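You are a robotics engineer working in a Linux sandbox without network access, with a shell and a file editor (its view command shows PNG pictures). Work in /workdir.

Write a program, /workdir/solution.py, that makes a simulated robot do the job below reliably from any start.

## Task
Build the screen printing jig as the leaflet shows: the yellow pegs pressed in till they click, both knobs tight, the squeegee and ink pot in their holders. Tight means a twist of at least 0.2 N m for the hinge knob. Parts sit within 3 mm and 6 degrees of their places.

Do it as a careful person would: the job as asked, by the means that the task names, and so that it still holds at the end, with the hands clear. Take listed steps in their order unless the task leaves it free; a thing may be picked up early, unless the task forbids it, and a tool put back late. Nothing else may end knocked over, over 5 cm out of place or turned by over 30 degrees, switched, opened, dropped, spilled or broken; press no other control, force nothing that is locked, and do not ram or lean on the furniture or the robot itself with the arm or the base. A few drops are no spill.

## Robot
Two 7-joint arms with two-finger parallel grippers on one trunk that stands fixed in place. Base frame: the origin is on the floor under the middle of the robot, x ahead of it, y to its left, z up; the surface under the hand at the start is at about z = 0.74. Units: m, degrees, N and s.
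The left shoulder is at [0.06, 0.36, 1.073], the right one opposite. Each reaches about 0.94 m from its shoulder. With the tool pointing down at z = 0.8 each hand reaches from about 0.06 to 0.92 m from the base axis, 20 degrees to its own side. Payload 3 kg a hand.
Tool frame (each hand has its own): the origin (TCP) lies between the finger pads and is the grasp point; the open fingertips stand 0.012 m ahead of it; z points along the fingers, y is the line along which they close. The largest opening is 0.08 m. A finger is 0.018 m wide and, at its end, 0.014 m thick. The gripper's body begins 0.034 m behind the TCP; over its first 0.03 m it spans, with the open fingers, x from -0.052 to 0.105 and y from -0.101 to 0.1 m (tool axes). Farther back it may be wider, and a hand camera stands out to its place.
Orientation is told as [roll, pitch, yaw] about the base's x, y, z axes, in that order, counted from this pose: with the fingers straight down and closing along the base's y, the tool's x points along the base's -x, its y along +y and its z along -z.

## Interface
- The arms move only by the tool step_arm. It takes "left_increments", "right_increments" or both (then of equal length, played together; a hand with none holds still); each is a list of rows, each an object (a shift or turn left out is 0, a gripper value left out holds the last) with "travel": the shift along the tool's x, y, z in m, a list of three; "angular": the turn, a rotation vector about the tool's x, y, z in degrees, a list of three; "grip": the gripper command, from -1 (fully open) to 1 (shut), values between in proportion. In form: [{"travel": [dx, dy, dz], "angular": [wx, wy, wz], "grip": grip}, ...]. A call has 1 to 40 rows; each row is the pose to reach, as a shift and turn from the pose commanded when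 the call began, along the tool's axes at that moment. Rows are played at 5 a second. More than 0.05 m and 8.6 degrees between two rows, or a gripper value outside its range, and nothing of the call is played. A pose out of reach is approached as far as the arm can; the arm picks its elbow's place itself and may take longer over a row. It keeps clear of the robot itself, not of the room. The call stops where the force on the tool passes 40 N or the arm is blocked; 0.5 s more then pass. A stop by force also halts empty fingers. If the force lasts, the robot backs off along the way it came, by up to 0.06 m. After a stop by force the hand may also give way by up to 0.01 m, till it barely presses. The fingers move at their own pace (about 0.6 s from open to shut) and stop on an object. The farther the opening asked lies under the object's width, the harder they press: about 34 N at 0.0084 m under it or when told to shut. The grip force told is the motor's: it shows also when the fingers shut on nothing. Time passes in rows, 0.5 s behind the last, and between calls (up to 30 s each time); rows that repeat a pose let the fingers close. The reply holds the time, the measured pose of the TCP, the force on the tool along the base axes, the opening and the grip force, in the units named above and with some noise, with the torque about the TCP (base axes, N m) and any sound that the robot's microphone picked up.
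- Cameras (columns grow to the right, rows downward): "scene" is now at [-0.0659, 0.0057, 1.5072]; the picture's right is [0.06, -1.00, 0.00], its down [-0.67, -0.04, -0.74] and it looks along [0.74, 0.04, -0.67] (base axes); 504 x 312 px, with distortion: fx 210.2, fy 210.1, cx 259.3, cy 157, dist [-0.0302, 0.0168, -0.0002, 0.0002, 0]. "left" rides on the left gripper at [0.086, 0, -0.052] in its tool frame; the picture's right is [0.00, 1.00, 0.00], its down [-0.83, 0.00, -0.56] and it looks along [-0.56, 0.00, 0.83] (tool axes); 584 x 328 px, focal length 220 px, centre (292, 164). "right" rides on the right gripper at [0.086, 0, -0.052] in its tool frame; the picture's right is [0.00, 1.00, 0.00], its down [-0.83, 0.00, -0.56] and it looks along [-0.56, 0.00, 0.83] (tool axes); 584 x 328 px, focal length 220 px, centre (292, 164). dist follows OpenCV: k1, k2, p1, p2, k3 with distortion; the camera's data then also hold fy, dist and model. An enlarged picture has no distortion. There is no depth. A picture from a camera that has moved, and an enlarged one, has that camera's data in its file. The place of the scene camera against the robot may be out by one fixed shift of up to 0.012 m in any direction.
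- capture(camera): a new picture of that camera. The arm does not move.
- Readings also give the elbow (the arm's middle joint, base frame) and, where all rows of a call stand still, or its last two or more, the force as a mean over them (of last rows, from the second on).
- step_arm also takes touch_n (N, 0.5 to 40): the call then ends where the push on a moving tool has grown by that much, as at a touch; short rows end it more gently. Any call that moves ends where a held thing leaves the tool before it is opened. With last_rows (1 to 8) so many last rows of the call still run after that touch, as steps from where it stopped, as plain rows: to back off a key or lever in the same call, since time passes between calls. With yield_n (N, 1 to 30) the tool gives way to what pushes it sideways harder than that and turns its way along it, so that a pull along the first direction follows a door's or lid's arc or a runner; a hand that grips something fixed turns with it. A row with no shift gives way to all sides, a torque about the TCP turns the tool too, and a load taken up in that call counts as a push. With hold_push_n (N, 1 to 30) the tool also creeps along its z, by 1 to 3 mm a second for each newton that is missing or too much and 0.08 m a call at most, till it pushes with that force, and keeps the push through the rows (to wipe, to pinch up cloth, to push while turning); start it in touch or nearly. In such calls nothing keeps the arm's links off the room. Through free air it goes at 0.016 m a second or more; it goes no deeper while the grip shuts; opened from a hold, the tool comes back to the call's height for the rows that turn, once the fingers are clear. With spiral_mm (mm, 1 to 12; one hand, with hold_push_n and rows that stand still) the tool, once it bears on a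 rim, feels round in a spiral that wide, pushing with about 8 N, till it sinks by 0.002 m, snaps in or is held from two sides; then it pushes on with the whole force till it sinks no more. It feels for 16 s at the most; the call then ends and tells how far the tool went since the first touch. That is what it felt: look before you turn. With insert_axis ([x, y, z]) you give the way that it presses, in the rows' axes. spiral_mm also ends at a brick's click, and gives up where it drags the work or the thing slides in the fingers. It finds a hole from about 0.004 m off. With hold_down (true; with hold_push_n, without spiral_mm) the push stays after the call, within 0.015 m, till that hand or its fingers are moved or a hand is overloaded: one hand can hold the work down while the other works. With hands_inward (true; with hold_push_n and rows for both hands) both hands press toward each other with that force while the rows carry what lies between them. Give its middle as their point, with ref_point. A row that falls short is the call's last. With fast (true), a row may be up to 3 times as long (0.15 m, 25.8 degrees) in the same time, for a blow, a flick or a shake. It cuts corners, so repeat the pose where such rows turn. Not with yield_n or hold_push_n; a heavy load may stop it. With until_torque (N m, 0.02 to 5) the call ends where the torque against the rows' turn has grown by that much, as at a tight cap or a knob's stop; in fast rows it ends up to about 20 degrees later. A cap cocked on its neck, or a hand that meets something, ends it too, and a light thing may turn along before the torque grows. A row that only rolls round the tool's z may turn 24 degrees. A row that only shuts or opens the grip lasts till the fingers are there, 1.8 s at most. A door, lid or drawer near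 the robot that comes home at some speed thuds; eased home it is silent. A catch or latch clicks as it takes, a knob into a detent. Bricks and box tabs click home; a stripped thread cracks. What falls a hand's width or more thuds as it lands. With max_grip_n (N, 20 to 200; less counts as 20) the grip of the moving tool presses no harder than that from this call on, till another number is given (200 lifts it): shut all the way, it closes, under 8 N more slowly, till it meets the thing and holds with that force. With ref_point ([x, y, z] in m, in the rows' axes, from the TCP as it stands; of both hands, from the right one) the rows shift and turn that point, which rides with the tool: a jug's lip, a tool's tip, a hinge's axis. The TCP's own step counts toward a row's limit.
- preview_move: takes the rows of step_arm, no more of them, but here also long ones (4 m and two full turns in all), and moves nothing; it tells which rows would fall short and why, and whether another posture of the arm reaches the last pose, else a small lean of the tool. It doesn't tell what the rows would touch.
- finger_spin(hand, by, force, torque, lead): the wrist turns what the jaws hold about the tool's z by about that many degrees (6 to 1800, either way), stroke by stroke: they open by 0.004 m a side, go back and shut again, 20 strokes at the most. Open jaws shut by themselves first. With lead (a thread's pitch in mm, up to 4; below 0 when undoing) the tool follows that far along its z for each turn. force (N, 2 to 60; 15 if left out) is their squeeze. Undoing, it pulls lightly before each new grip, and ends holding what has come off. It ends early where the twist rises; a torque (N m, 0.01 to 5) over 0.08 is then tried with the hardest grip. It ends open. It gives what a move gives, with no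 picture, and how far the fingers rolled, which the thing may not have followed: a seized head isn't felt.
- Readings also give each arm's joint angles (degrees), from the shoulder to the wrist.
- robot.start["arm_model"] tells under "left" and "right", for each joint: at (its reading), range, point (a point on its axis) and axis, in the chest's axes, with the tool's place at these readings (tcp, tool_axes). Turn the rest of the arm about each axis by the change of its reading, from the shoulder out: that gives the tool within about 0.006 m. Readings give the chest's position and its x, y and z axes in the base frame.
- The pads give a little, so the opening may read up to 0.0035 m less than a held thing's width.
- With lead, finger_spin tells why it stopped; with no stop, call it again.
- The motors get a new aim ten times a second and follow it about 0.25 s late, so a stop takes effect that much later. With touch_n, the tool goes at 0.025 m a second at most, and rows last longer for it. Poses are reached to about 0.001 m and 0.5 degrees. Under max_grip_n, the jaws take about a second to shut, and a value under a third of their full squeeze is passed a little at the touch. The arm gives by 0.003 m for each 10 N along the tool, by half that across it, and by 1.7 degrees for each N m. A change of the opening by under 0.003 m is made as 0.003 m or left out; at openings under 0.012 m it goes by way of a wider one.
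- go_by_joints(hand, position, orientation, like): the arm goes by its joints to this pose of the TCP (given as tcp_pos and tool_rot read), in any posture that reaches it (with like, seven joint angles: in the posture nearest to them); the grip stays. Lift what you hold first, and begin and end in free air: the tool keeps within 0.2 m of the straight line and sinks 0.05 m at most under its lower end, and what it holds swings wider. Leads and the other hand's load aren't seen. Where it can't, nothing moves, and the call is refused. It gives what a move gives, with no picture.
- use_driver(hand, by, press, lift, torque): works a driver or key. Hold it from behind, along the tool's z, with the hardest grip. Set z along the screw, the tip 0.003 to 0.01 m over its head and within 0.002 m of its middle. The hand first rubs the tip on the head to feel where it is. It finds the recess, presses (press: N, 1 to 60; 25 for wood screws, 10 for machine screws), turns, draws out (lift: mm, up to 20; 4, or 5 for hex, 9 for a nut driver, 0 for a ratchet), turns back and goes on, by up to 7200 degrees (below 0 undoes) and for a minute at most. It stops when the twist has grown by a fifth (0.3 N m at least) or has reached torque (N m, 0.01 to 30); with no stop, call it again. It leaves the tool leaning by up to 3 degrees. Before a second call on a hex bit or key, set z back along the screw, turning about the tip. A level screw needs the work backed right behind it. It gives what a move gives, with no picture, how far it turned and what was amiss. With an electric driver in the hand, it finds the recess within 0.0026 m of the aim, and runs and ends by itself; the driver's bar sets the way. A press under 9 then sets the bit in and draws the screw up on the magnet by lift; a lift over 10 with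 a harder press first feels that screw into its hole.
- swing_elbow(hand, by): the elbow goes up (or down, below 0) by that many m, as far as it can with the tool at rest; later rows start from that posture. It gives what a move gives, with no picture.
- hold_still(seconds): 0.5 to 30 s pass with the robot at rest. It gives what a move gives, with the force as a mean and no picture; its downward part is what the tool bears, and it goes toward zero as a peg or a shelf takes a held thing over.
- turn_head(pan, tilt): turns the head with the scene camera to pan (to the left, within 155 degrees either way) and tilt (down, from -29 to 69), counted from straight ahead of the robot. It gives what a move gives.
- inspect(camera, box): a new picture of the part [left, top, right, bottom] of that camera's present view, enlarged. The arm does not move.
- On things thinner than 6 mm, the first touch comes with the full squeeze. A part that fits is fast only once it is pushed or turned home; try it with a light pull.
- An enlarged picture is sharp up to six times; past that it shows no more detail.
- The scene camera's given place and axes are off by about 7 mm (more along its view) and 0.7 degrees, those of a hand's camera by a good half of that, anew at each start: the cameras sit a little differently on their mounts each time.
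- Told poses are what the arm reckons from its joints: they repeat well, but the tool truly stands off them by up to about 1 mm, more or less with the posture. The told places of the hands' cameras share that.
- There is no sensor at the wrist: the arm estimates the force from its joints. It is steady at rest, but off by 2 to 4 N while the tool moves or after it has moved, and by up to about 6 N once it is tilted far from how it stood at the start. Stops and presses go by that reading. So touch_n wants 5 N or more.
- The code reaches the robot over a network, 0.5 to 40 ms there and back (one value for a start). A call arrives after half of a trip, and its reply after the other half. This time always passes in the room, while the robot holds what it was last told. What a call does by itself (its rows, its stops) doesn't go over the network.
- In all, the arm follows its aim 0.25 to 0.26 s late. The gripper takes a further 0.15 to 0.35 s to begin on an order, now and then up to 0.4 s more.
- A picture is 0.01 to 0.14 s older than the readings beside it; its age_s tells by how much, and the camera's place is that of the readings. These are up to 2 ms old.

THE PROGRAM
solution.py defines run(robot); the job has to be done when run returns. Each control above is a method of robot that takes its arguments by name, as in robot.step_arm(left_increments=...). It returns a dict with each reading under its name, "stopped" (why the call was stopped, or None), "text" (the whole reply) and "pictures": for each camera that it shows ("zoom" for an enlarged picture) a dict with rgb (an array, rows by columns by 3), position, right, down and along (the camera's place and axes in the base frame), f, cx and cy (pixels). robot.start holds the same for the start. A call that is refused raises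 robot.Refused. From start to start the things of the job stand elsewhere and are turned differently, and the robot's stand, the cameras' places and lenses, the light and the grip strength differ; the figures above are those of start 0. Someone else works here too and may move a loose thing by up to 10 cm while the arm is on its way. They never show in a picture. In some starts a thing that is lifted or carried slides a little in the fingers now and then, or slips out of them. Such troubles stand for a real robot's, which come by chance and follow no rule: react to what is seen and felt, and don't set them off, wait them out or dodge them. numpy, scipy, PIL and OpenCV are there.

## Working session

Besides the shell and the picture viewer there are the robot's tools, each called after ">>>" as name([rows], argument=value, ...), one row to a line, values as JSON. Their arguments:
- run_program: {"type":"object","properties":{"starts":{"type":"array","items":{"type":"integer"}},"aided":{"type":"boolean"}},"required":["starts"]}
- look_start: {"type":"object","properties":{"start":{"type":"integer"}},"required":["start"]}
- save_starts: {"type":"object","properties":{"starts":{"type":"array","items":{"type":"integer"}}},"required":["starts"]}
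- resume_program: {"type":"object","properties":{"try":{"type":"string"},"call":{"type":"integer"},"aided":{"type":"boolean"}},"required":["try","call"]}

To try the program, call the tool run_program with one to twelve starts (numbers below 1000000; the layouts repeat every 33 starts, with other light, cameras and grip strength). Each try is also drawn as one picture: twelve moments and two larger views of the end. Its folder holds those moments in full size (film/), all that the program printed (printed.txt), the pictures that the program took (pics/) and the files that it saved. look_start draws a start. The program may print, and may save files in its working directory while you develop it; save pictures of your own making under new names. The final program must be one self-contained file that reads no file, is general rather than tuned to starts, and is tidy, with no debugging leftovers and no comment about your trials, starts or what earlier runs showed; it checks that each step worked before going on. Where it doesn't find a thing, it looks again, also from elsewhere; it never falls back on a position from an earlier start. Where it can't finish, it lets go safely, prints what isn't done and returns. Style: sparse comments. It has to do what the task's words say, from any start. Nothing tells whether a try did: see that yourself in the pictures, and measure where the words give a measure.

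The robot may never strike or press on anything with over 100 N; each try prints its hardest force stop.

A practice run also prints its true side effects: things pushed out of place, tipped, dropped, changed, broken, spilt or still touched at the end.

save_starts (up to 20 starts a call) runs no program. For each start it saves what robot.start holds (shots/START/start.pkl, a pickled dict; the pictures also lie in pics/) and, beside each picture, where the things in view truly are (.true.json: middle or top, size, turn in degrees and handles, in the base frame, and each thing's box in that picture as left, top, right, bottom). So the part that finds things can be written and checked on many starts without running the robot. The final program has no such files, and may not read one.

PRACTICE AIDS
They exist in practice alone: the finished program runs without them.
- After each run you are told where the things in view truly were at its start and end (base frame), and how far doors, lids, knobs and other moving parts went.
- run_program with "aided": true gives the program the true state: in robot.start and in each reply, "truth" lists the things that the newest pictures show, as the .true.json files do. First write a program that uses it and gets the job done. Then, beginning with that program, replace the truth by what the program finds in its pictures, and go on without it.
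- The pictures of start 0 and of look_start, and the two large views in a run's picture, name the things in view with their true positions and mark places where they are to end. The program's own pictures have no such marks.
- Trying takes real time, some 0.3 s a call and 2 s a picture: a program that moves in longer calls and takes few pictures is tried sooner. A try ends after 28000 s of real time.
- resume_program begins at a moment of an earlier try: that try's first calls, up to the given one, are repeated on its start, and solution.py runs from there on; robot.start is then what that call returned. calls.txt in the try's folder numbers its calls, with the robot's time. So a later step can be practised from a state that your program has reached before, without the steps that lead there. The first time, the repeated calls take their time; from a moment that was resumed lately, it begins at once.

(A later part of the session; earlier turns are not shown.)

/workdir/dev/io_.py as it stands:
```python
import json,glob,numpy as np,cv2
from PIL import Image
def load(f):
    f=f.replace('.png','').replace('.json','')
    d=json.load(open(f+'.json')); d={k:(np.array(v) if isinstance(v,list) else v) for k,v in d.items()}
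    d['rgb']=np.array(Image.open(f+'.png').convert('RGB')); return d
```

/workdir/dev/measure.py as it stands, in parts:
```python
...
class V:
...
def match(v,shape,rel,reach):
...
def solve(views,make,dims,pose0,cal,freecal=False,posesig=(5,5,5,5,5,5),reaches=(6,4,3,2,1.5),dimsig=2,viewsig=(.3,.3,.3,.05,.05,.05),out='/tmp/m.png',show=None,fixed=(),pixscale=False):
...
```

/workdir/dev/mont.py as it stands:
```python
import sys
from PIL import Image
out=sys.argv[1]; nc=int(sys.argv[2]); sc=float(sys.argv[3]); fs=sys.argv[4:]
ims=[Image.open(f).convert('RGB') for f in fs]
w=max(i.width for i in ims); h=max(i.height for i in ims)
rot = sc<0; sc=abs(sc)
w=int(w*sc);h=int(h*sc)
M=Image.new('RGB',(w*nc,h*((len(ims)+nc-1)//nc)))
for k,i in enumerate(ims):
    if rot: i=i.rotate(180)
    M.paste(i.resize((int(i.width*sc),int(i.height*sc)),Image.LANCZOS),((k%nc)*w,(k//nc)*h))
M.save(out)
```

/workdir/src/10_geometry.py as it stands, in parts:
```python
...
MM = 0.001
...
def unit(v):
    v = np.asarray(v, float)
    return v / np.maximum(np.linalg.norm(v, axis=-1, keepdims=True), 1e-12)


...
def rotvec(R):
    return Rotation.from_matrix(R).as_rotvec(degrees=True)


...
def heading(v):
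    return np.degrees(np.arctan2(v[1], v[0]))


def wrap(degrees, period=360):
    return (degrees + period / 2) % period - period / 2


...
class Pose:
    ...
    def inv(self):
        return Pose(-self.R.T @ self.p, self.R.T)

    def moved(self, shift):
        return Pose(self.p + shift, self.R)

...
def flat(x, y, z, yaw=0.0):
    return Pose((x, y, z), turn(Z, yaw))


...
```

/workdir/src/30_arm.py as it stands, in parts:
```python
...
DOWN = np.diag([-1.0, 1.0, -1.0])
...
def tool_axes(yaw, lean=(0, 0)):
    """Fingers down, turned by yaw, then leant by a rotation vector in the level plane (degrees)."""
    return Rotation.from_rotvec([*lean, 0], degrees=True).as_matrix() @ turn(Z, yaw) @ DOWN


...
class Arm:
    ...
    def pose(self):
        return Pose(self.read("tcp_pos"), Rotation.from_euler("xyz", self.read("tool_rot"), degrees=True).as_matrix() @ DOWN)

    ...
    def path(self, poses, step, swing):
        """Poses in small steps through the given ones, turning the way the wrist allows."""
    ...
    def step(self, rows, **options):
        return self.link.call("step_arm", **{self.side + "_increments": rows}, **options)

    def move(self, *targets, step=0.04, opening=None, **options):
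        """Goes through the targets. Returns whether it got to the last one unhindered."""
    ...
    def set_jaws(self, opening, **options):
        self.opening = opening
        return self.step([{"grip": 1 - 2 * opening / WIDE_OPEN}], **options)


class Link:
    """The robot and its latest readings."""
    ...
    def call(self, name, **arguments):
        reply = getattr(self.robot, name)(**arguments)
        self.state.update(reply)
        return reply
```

View /tmp/m1.png

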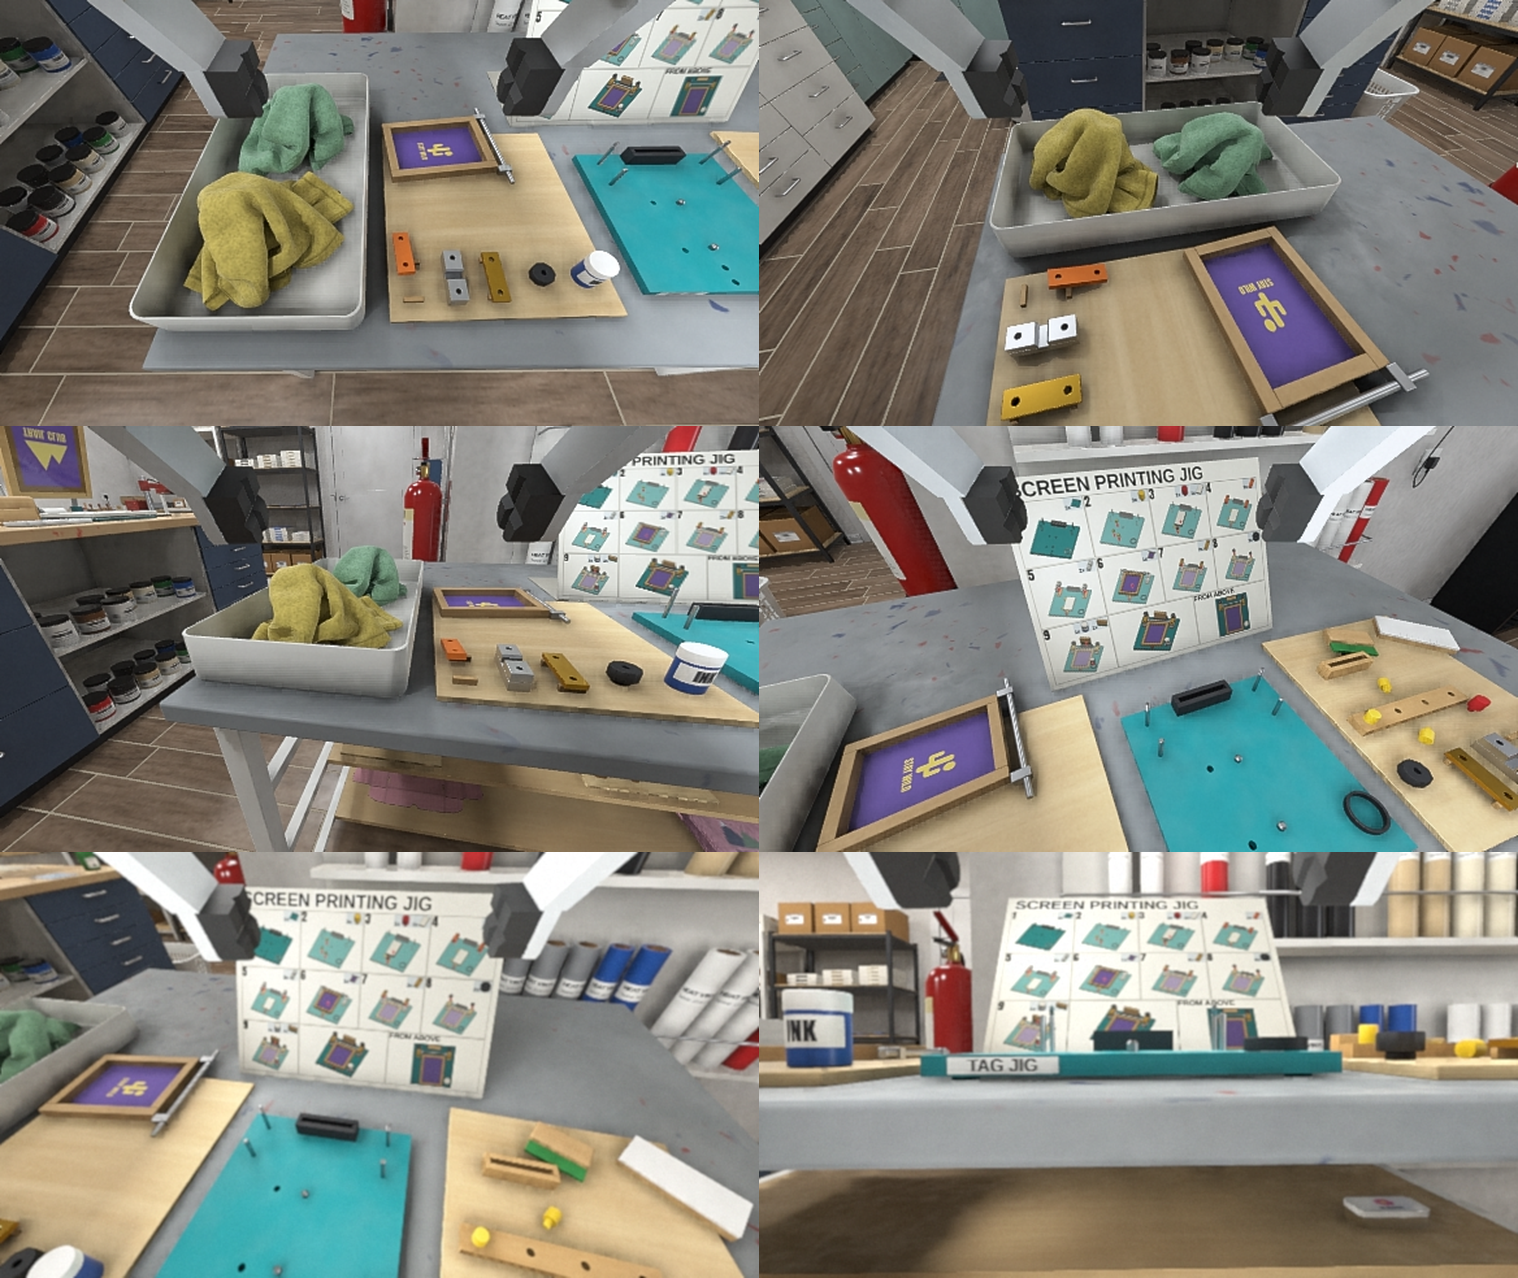

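View /tmp/m2.png

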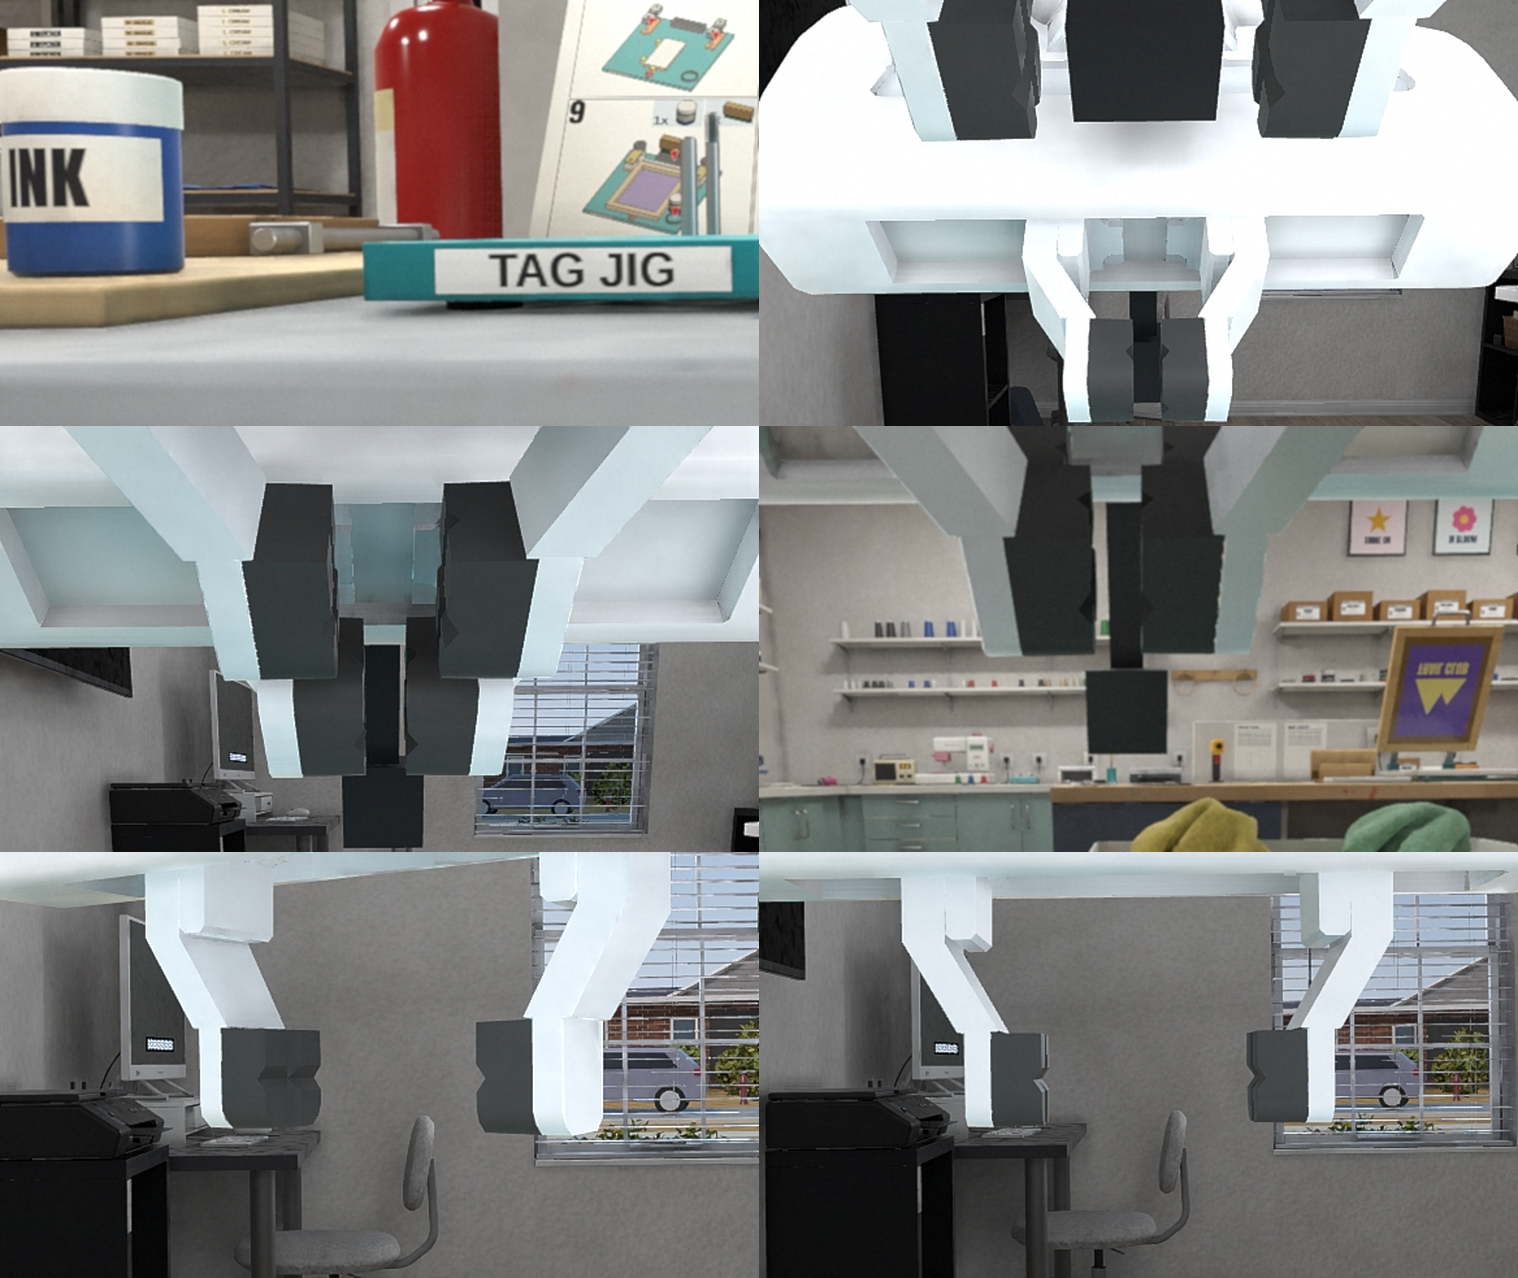

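```bash
cd /workdir && cat > dev/tri.py <<'EOF'
import sys; sys.path.insert(0,'dev')
from measure import *
import pickle
cal=pickle.load(open('dev/cal0.pkl','rb'))
if isinstance(cal,tuple): cal=[c for c in cal if isinstance(c,dict) and 'left' in c][0]
P='runs/007_start0/pics/'
def ray(n,hand,X,Y):
    v=V(P+n+'_zoom.png',hand); c=v.told@cal[hand]
    u,w=583-(X/1.3-0.1),327-(Y/1.3-0.1)
    return c.p,c.R@unit([(u-v.cx)/v.f,(w-v.cy)/v.f,1])
def tri(*rs):
    A=sum(np.eye(3)-np.outer(d,d) for o,d in rs); b=sum((np.eye(3)-np.outer(d,d))@o for o,d in rs)
    p=np.linalg.solve(A,b); return p,[round(1000*np.linalg.norm(np.cross(p-o,d)),1) for o,d in rs]
def onz(r,z): o,d=r; return o+d*(z-o[2])/d[2]
def ony(r,y): o,d=r; return o+d*(y-o[1])/d[1]
L='left'
print('bin nr',tri(ray('002',L,362,311),ray('007',L,409,221),ray('005',L,237,232)))
print('bin fr',tri(ray('002',L,366,75),ray('007',L,421,136),ray('005',L,579,180)))
print('bin nl',tri(ray('002',L,133,314),ray('007',L,186,210),ray('005',L,256,124)))
print('rag top y',tri(ray('002',L,225,205),ray('007',L,292,138),ray('005',L,318,118)))
print('rag top g',tri(ray('002',L,300,100),ray('007',L,365,120),ray('005',L,480,117)))
R='right'
print('leaf bl',tri(ray('010',L,1052-759,690-426),ray('013',R,238,1085-852)))
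print('leaf br',tri(ray('010',L,1272-759,628-426),ray('013',R,489,1099-852)))
print('leaf tr',tri(ray('010',L,1257-759,458-426),ray('017',R,1268-759,898-852)))
print('leaf tl',tri(ray('017',R,1011-759,898-852),ray('013',R,238,887-852)))
print('table edge',onz(ray('002',L,146,366),.74),onz(ray('002',L,750,368),.74))
print('tray',onz(ray('002',L,391,320),.7485),onz(ray('002',L,626,316),.7485),onz(ray('002',L,538,134),.7485))
# fingers: right hand TCP at (0.62,-0.1,0.95), closing along x
def onyy(X,Y): return np.round((ony(ray('056',L,X-759,Y-852),-0.1+0.009)-[0.62,-0.1,0.95])*1000,1)
for p in [(903,877),(903,942),(965,1033),(967,1127),(995,1127),(1043,1127),(1043,1033),(1005,1033),(964,950),(985,950),(985,877),(1248,1033),(1248,1122),(1334,1122),(1334,1028),(1394,938),(1394,872),(1310,872),(1310,945)]: print(p,onyy(*p))
EOF
python dev/tri.py; python - <<'EOF'
import json
d=json.load(open('/workdir/shots/0/pics/000_scene.true.json'))
for t in (d if isinstance(d,list) else d['things']): print(t)
EOF
```

```text
{'name': 'printing jig base', 'centre': [0.732, 0.05, 0.771], 'size': [0.23, 0.24, 0.063], 'yaw': -90.0, 'tilt': 0, 'foot_top_z': [0.74, 0.803], 'box': [232, 138, 279, 178]}
{'name': 'screen bumper', 'centre': [0.697, -0.305, 0.761], 'size': [0.016, 0.016, 0.026], 'yaw': 44.0, 'tilt': 0, 'foot_top_z': [0.748, 0.774]}
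{'name': 'tag platen', 'centre': [0.837, -0.389, 0.755], 'size': [0.056, 0.114, 0.014], 'yaw': -44.0, 'tilt': 0, 'foot_top_z': [0.748, 0.762], 'box': [326, 140, 349, 156]}
{'name': 'hinge shim', 'centre': [0.667, 0.469, 0.758], 'size': [0.022, 0.066, 0.008], 'yaw': 94.0, 'tilt': 11, 'foot_top_z': [0.748, 0.769], 'box': [169, 158, 178, 167]}
{'name': 'hinge block', 'centre': [0.632, 0.407, 0.759], 'size': [0.022, 0.066, 0.022], 'yaw': -89.0, 'tilt': 0, 'foot_top_z': [0.748, 0.77], 'box': [179, 161, 188, 174]}
{'name': 'keeper plate', 'centre': [0.633, 0.354, 0.759], 'size': [0.022, 0.066, 0.006], 'yaw': -89.0, 'tilt': 0, 'foot_top_z': [0.756, 0.762], 'box': [191, 163, 198, 174]}
{'name': 'hinge shim', 'centre': [0.627, -0.356, 0.752], 'size': [0.022, 0.066, 0.008], 'yaw': 115.0, 'tilt': 0, 'foot_top_z': [0.748, 0.756], 'box': [333, 171, 346, 183]}
{'name': 'hinge block', 'centre': [0.629, -0.251, 0.759], 'size': [0.022, 0.066, 0.022], 'yaw': -94.0, 'tilt': 0, 'foot_top_z': [0.748, 0.77], 'box': [315, 168, 321, 181]}
{'name': 'keeper plate', 'centre': [0.633, -0.198, 0.759], 'size': [0.022, 0.066, 0.006], 'yaw': -94.0, 'tilt': 0, 'foot_top_z': [0.756, 0.762], 'box': [304, 168, 310, 179]}
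{'name': 'tag screen', 'centre': [0.873, 0.39, 0.756], 'size': [0.19, 0.197, 0.016], 'yaw': -173.0, 'tilt': 0, 'foot_top_z': [0.748, 0.764], 'box': [180, 127, 218, 149]}
{'name': 'tag squeegee', 'centre': [0.858, -0.257, 0.757], 'size': [0.072, 0.018, 0.055], 'yaw': 60.0, 'tilt': 90, 'foot_top_z': [0.748, 0.766], 'box': [305, 139, 321, 150]}
{'name': 'sealed ink pot', 'centre': [0.635, 0.235, 0.77], 'size': [0.033, 0.033, 0.044], 'yaw': -89.0, 'tilt': 0, 'foot_top_z': [0.748, 0.792], 'box': [214, 162, 222, 173]}
{'name': 'register peg', 'centre': [0.731, -0.144, 0.763], 'size': [0.014, 0.014, 0.024], 'yaw': -94.0, 'tilt': 0, 'foot_top_z': [0.751, 0.775]}
{'name': 'register peg', 'centre': [0.691, -0.2, 0.755], 'size': [0.014, 0.014, 0.024], 'yaw': -155.0, 'tilt': 90, 'foot_top_z': [0.747, 0.763]}
{'name': 'register peg', 'centre': [0.767, -0.225, 0.755], 'size': [0.014, 0.014, 0.024], 'yaw': 49.0, 'tilt': 90, 'foot_top_z': [0.747, 0.763]}
{'name': 'hinge knob', 'centre': [0.634, 0.295, 0.757], 'size': [0.027, 0.027, 0.019], 'yaw': -89.0, 'tilt': 0, 'foot_top_z': [0.748, 0.767], 'box': [203, 165, 209, 171]}Traceback (most recent call last):
  File "/workdir/dev/tri.py", line 17, in <module>
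    print('bin nr',tri(ray('002',L,362,311),ray('007',L,409,221),ray('005',L,237,232)))
                       ~~~^^^^^^^^^^^^^^^^^
  File "/workdir/dev/tri.py", line 8, in ray
    v=V(P+n+'_zoom.png',hand); c=v.told@cal[hand]
                                 ~~~~~~^~~~~~~~~~
  File "<string>", line 51, in __matmul__
ValueError: setting an array element with a sequence. The requested array has an inhomogeneous shape after 2 dimensions. The detected shape was (2, 3) + inhomogeneous part.
```

```bash
cd /workdir && sed -i "s/^if isinstance(cal,tuple).*/cal={k:Pose(*v) for k,v in cal.items()}/" dev/tri.py && python dev/tri.py; python dev/mont.py /tmp/m1.png 2 1.5 shots/{2,5,6,9,12,17}/pics/000_scene.png
```

```text
bin nr (array([0.581, 0.518, 0.799]), [np.float64(2.5), np.float64(1.7), np.float64(1.7)])
bin fr (array([1.022, 0.524, 0.799]), [np.float64(0.8), np.float64(3.7), np.float64(3.6)])
bin nl (array([0.578, 0.761, 0.798]), [np.float64(0.8), np.float64(2.9), np.float64(2.5)])
rag top y (array([0.686, 0.675, 0.849]), [np.float64(3.3), np.float64(5.3), np.float64(3.4)])
rag top g (array([0.906, 0.627, 0.843]), [np.float64(13.7), np.float64(4.1), np.float64(10.6)])
leaf bl (array([0.932, 0.246, 0.739]), [np.float64(11.7), np.float64(11.7)])
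leaf br (array([ 0.961, -0.188,  0.731]), [np.float64(0.5), np.float64(0.5)])
leaf tr (array([ 1.102, -0.174,  1.005]), [np.float64(2.3), np.float64(2.3)])
leaf tl (array([1.095, 0.25 , 1.006]), [np.float64(1.0), np.float64(1.0)])
table edge [0.535 0.768 0.74 ] [0.529 0.084 0.74 ]
tray [0.582 0.487 0.749] [0.584 0.202 0.749] [0.91  0.206 0.749]
(903, 877) [45.7  9.  34.6]
(903, 942) [45.8  9.  22.5]
(965, 1033) [34.4  9.   5.4]
(967, 1127) [ 34.3   9.  -12.1]
(995, 1127) [ 29.    9.  -12.2]
(1043, 1127) [ 20.1   9.  -12.3]
(1043, 1033) [19.9  9.   5.2]
(1005, 1033) [27.   9.   5.3]
(964, 950) [34.4  9.  20.9]
(985, 950) [30.5  9.  20.8]
(985, 877) [30.4  9.  34.4]
(1248, 1033) [-18.3   9.    4.8]
(1248, 1122) [-18.1   9.  -11.8]
(1334, 1122) [-34.2   9.  -11.9]
(1334, 1028) [-34.3   9.    5.6]
(1394, 938) [-45.7   9.   22.2]
(1394, 872) [-45.8   9.   34.5]
(1310, 872) [-30.2   9.   34.7]
(1310, 945) [-30.    9.   21.1]
```

View /tmp/m1.png

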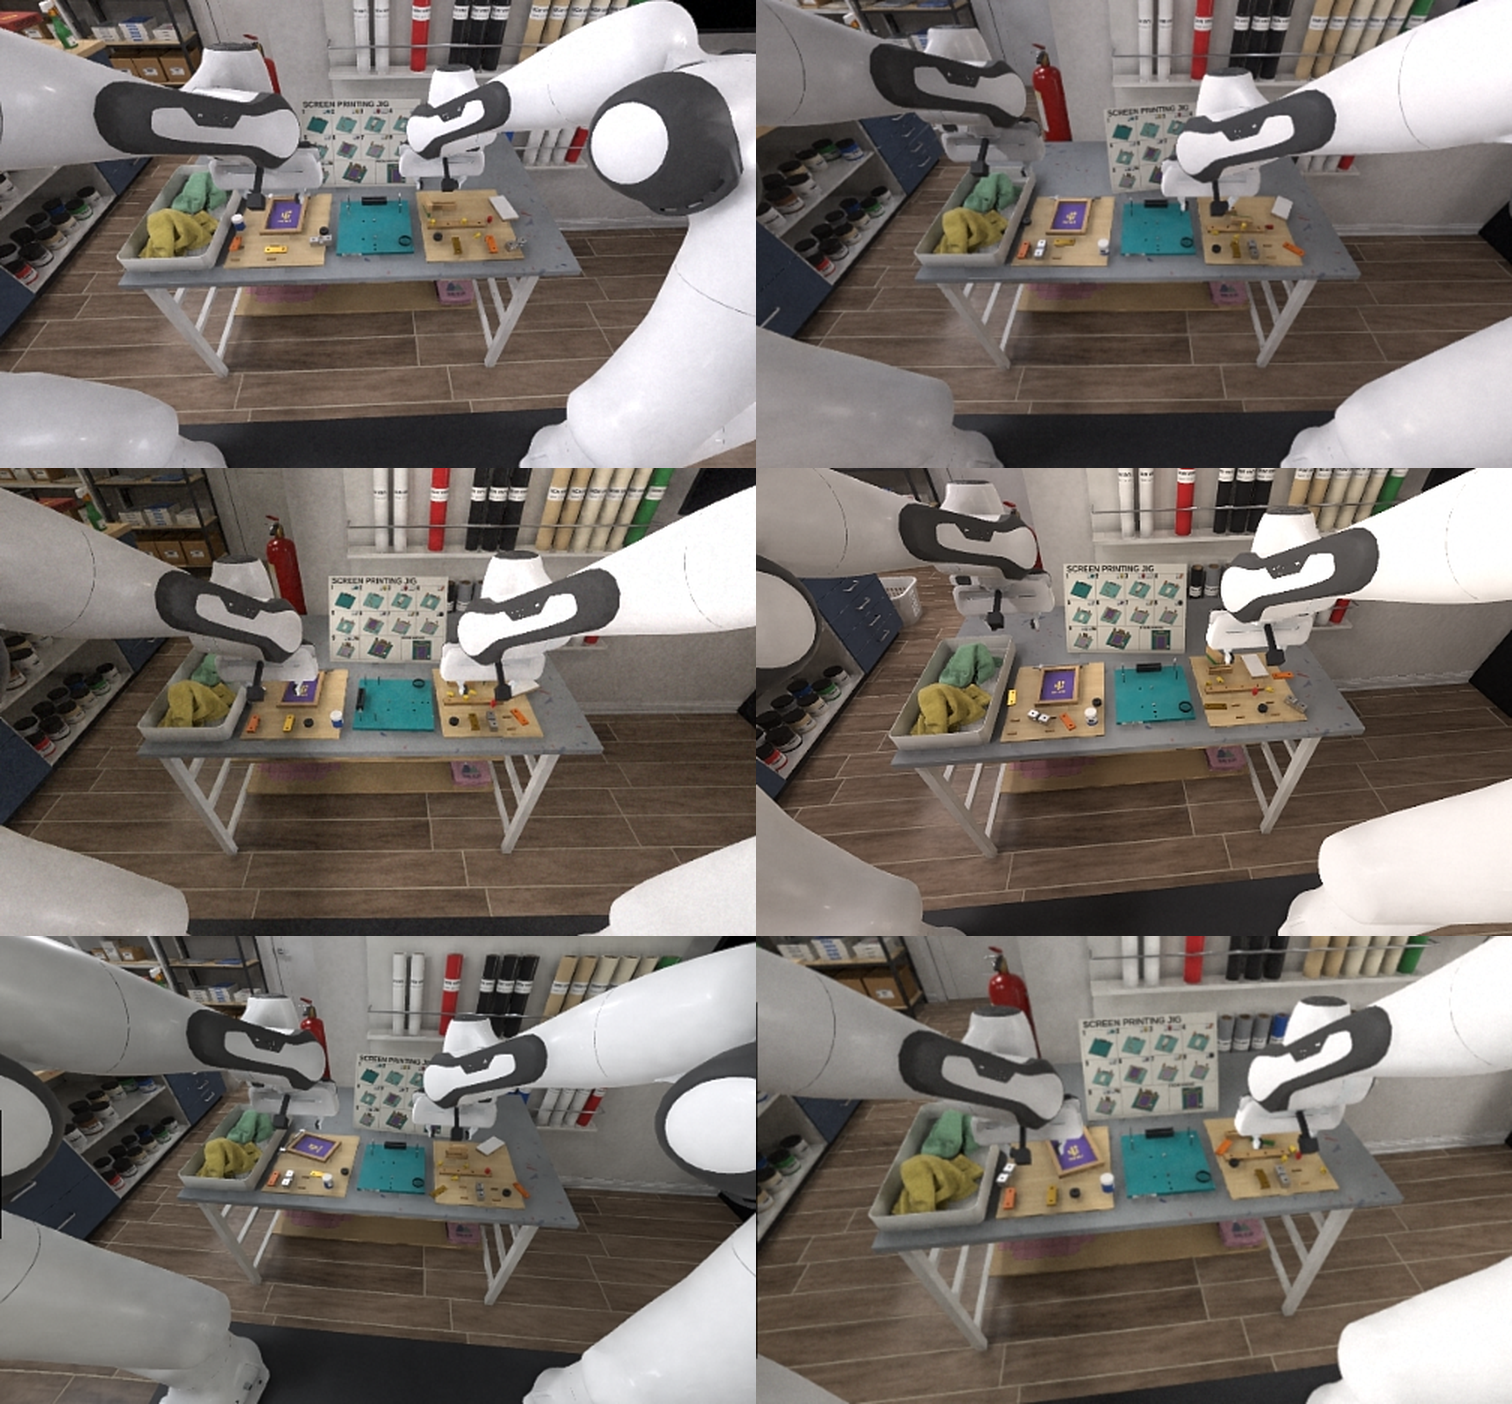

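```bash
cd /workdir
cat > dev/harness.py <<'EOF'


# ---- dev harness
import time as _time, re as _re, traceback as _tb
np.set_printoptions(precision=2,suppress=True,linewidth=200)
_log=open('log.txt','w')
def LOG(*x): print(*x,file=_log,flush=True)
class Spy:
    def __init__(s,robot): s._r=robot; s.start=robot.start; s.Refused=robot.Refused; s.n=0; s.truth=robot.start.get('truth')
    def __getattr__(s,name):
        f=getattr(s._r,name)
        def g(**a):
            try: r=f(**a)
            except s.Refused as e:
                LOG('  REFUSED',name,e); raise
            s.n+=1
            if r.get('truth'): s.truth=r['truth']
            if name=='preview_move':
                LOG(f'  [{s.n}] preview',r['text'][:150].replace('\n',' ')); return r
            if name in('inspect','capture'):
                LOG(f'  [{s.n}] {name} {a.get("camera")}'); return r
            sides=[k[:-11] for k in a if k.endswith('_increments')] or [a.get('hand','right')]
            opt={k:v for k,v in a.items() if not k.endswith('_increments')}
            extra=[l for l in r['text'].split('\n') if not _re.match(r'(time_s|left_|right_|chest|head|left joints|right joints)',l)]
            for side in sides:
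                rows=a.get(side+'_increments',[])
                LOG(f'  [{s.n}] t{r["time_s"]:.0f} {side[0]} {name[:6]}{len(rows)}',opt or '',np.array(r[side+'_tcp_pos'])*1000,np.array(r[side+'_tool_rot']),'F',np.array(r[side+'_ft_force']),'T',np.array(r[side+'_torque']),'w%.1f'%(r[side+'_grip_width']*1000),'g%.0f'%r[side+'_finger_force'],' | '.join(extra))
            return r
        return g
_run=run
def run(robot):
    t=_time.time()
    try: _run(Spy(robot))
    except Exception:
        LOG(_tb.format_exc()); print(_tb.format_exc()[-700:])
    LOG('real time',_time.time()-t)
EOF
cat > dev/t2.py <<'EOF'

def run(robot):
    L=Link(robot); a=Arm(L,'right'); b=Arm(L,'left')
    T=robot.start['truth']
    def thing(name,near):
        return min((t for t in T if name in t['name']),key=lambda t:np.linalg.norm(np.array(t['centre'][:2])-near))
    # quantisation test
    a.move(Pose([0.65,-0.15,0.88],tool_axes(0)))
    p0=a.pose; c=np.zeros(3)
    for d in [(0.2,0,0)]*8+[(5.3,0,0),(-5.1,0,0),(5.1,3.3,2.2),(-5.3,-3.1,-2.4),(5.1,3.3,2.2),(-5.3,-3.1,-2.4),(20.1,.3,.2),(-20.3,.3,.2),(20.1,.3,.2),(-20.3,.3,.2)]:
        c+=d; a.step([{'travel':list(np.array(d)*MM)}]*2); LOG('cmd',c,'meas',p0.inv()@a.pose.p*1000,rotvec(p0.R.T@a.pose.R))
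    jig=flat(0.732,0.05,0.755,0)
    # pull base by the middle pin
    g=Pose(jig@[0.015,0,0.0135],tool_axes(0))
    a.move(g.moved([0,0,0.06]),opening=0.03); a.move(g,step=0.01,touch_n=8); a.set_jaws(0)
    a.move(g.moved([-0.06,0,0]),step=0.005); a.set_jaws(0.03); a.move(a.pose.moved([0,0,0.15]))
    robot.inspect(camera='right',box=[0,0,584,328]); T=robot.truth
    t=thing('base',[0.7,0]); LOG(t)
    jig=flat(t['centre'][0],t['centre'][1],0.755,t['yaw']+90)
    # peg from rack
    t=thing('peg',[0.731,-0.144]); g=Pose(np.array(t['centre'])+[0,0,0.012],tool_axes(0))
    a.move(g.moved([0,0,0.08]),opening=0.03); a.move(g,step=0.01,touch_n=8); a.set_jaws(0)
    a.move(g.moved([0,0,0.06]),step=0.01,touch_n=25)
    h=Pose(jig@[-0.063,0.0365,0.024],tool_axes(0))
    a.move(h.moved([0,0,0.04])); a.move(h.moved([0,0,0.004]),step=0.01)
    robot.inspect(camera='right',box=[292-97,260-55,292+97,260+55])
    a.move(h.moved([0,0,-0.012]),step=0.001,touch_n=6)
    robot.inspect(camera='right',box=[292-97,260-55,292+97,260+55])
    a.step([{}]*5,hold_push_n=28,spiral_mm=4)
    robot.inspect(camera='right',box=[292-97,260-55,292+97,260+55])
    a.set_jaws(0.03); a.move(a.pose.moved([0,0,0.08]))
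    # bars
    for name,near,h,z0 in (('shim',[0.627,-0.356],0.008,0),('block',[0.629,-0.251],0.022,0.008),('keeper',[0.633,-0.198],0.006,0.030)):
        t=thing(name,near); yaw=wrap(t['yaw']+90,180); bottom=t['centre'][2]-h/2
        up={'shim':0.0135,'block':0.02,'keeper':0.0115}[name]
        g=Pose([*t['centre'][:2],bottom+up],tool_axes(yaw))
        a.move(g.moved([0,0,0.1]),opening=0.036); a.move(g,step=0.01,touch_n=8); a.set_jaws(0)
        a.move(g.moved([0,0,0.1]),step=0.02)
        H=Pose(jig@[0.075,-0.085,up+z0],tool_axes(heading(jig.R[:,0])))
        top=H.moved([0,0,0.048-z0+0.004])
        a.move(top.moved([0,0,0.02])); a.move(top,step=0.01); LOG('target',top.p*1000)
        robot.inspect(camera='right',box=[292-117,250-66,292+117,250+66])
        ok=a.move(H.moved([0,0,0.003]),step=0.002,touch_n=6)
        robot.inspect(camera='right',box=[292-117,250-66,292+117,250+66])
        for k in range(2):
            if a.pose.p[2]>H.p[2]+0.005:
                a.step([{}]*5,hold_push_n=8,spiral_mm=3)
                a.move(Pose([*a.pose.p[:2],H.p[2]+0.003],a.pose.R),step=0.002,touch_n=8)
        a.set_jaws(0.036); a.move(a.pose.moved([0,0,0.08]))
    robot.inspect(camera='right',box=[292-117,200-66,292+117,200+66])
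    # knob
    t=thing('knob',[0.64,-0.13]); LOG(t); bottom=t['centre'][2]-0.0095
    g=Pose([*t['centre'][:2],bottom+0.019],tool_axes(0))
    a.move(g.moved([0,0,0.1]),opening=0.045); a.move(g,step=0.01,touch_n=8); a.set_jaws(0)
    a.move(g.moved([0,0,0.1]),step=0.02)
    H=Pose(jig@[0.097,-0.085,0.048+0.019],tool_axes(0))
    a.move(H.moved([0,0,0.03])); a.move(H.moved([0,0,0.004]),step=0.01)
    robot.inspect(camera='right',box=[292-97,260-55,292+97,260+55])
    a.move(H.moved([0,0,-0.014]),step=0.001,touch_n=6)
    robot.inspect(camera='right',box=[292-97,260-55,292+97,260+55])
    a.step([{}]*5,hold_push_n=6,spiral_mm=3)
    robot.inspect(camera='right',box=[292-97,260-55,292+97,260+55])
    for k in range(3):
        a.move(Pose(a.pose.p,tool_axes(heading((a.pose.R@DOWN)[:,0])-40)),hold_push_n=5,until_torque=0.2)
    robot.inspect(camera='right',box=[292-97,260-55,292+97,260+55])
    for k in range(4):
        L.call('finger_spin',hand='right',by=360,lead=1,torque=0.3)
        robot.inspect(camera='right',box=[292-97,260-55,292+97,260+55])
    a.move(a.pose.moved([0,0,0.08]))
EOF
cat src/10_geometry.py src/30_arm.py dev/t2.py dev/harness.py > solution.py
```

```text
(no output)
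```

>>> run_program(starts=[0], aided=true)

```text
start 0: the program ran to its end; ended at 194 s after 105 calls; force stops 0; side effects: none; picture: runs/008_start0/film.png
truly, at the start (base frame, m): printing jig base middle [0.732, 0.05, 0.771], turned -90.0 degrees; screen bumper middle [0.697, -0.305, 0.761], turned 44.0 degrees; tag platen middle [0.837, -0.389, 0.755], turned -44.0 degrees; hinge shim middle [0.667, 0.469, 0.758], turned 94.0 degrees; hinge block middle [0.632, 0.407, 0.759], turned -89.0 degrees; keeper plate middle [0.633, 0.354, 0.759], turned -89.0 degrees; hinge shim middle [0.627, -0.356, 0.752], turned 115.0 degrees; hinge block middle [0.629, -0.251, 0.759], turned -94.0 degrees; keeper plate middle [0.633, -0.198, 0.759], turned -94.0 degrees; tag screen middle [0.873, 0.39, 0.756], turned -173.0 degrees; tag squeegee middle [0.858, -0.257, 0.757], turned 60.0 degrees; sealed ink pot middle [0.635, 0.235, 0.77], turned -89.0 degrees; register peg middle [0.731, -0.144, 0.763], turned -94.0 degrees; register peg middle [0.691, -0.2, 0.755], turned -155.0 degrees; register peg middle [0.767, -0.225, 0.755], turned 49.0 degrees; hinge knob middle [0.634, 0.295, 0.757], turned -89.0 degrees
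truly, at the end (base frame, m): printing jig base middle [0.693, 0.047, 0.771], turned -91.0 degrees; screen bumper middle [0.697, -0.305, 0.761], turned 44.0 degrees; tag platen middle [0.837, -0.389, 0.755], turned -44.0 degrees; hinge shim middle [0.667, 0.469, 0.758], turned 94.0 degrees; hinge block middle [0.632, 0.407, 0.759], turned -89.0 degrees; keeper plate middle [0.633, 0.354, 0.759], turned -89.0 degrees; hinge shim middle [0.766, -0.039, 0.759], turned 89.0 degrees; hinge block middle [0.767, -0.039, 0.774], turned -91.0 degrees; keeper plate middle [0.766, -0.038, 0.788], turned -91.0 degrees; tag screen middle [0.873, 0.39, 0.756], turned -173.0 degrees; tag squeegee middle [0.858, -0.257, 0.757], turned 60.0 degrees; sealed ink pot middle [0.635, 0.235, 0.77], turned -89.0 degrees; register peg middle [0.63, 0.085, 0.759], turned -95.0 degrees; register peg middle [0.691, -0.2, 0.755], turned -155.0 degrees; register peg middle [0.767, -0.225, 0.755], turned 49.0 degrees; hinge knob middle [0.634, 0.295, 0.757], turned -89.0 degrees
```

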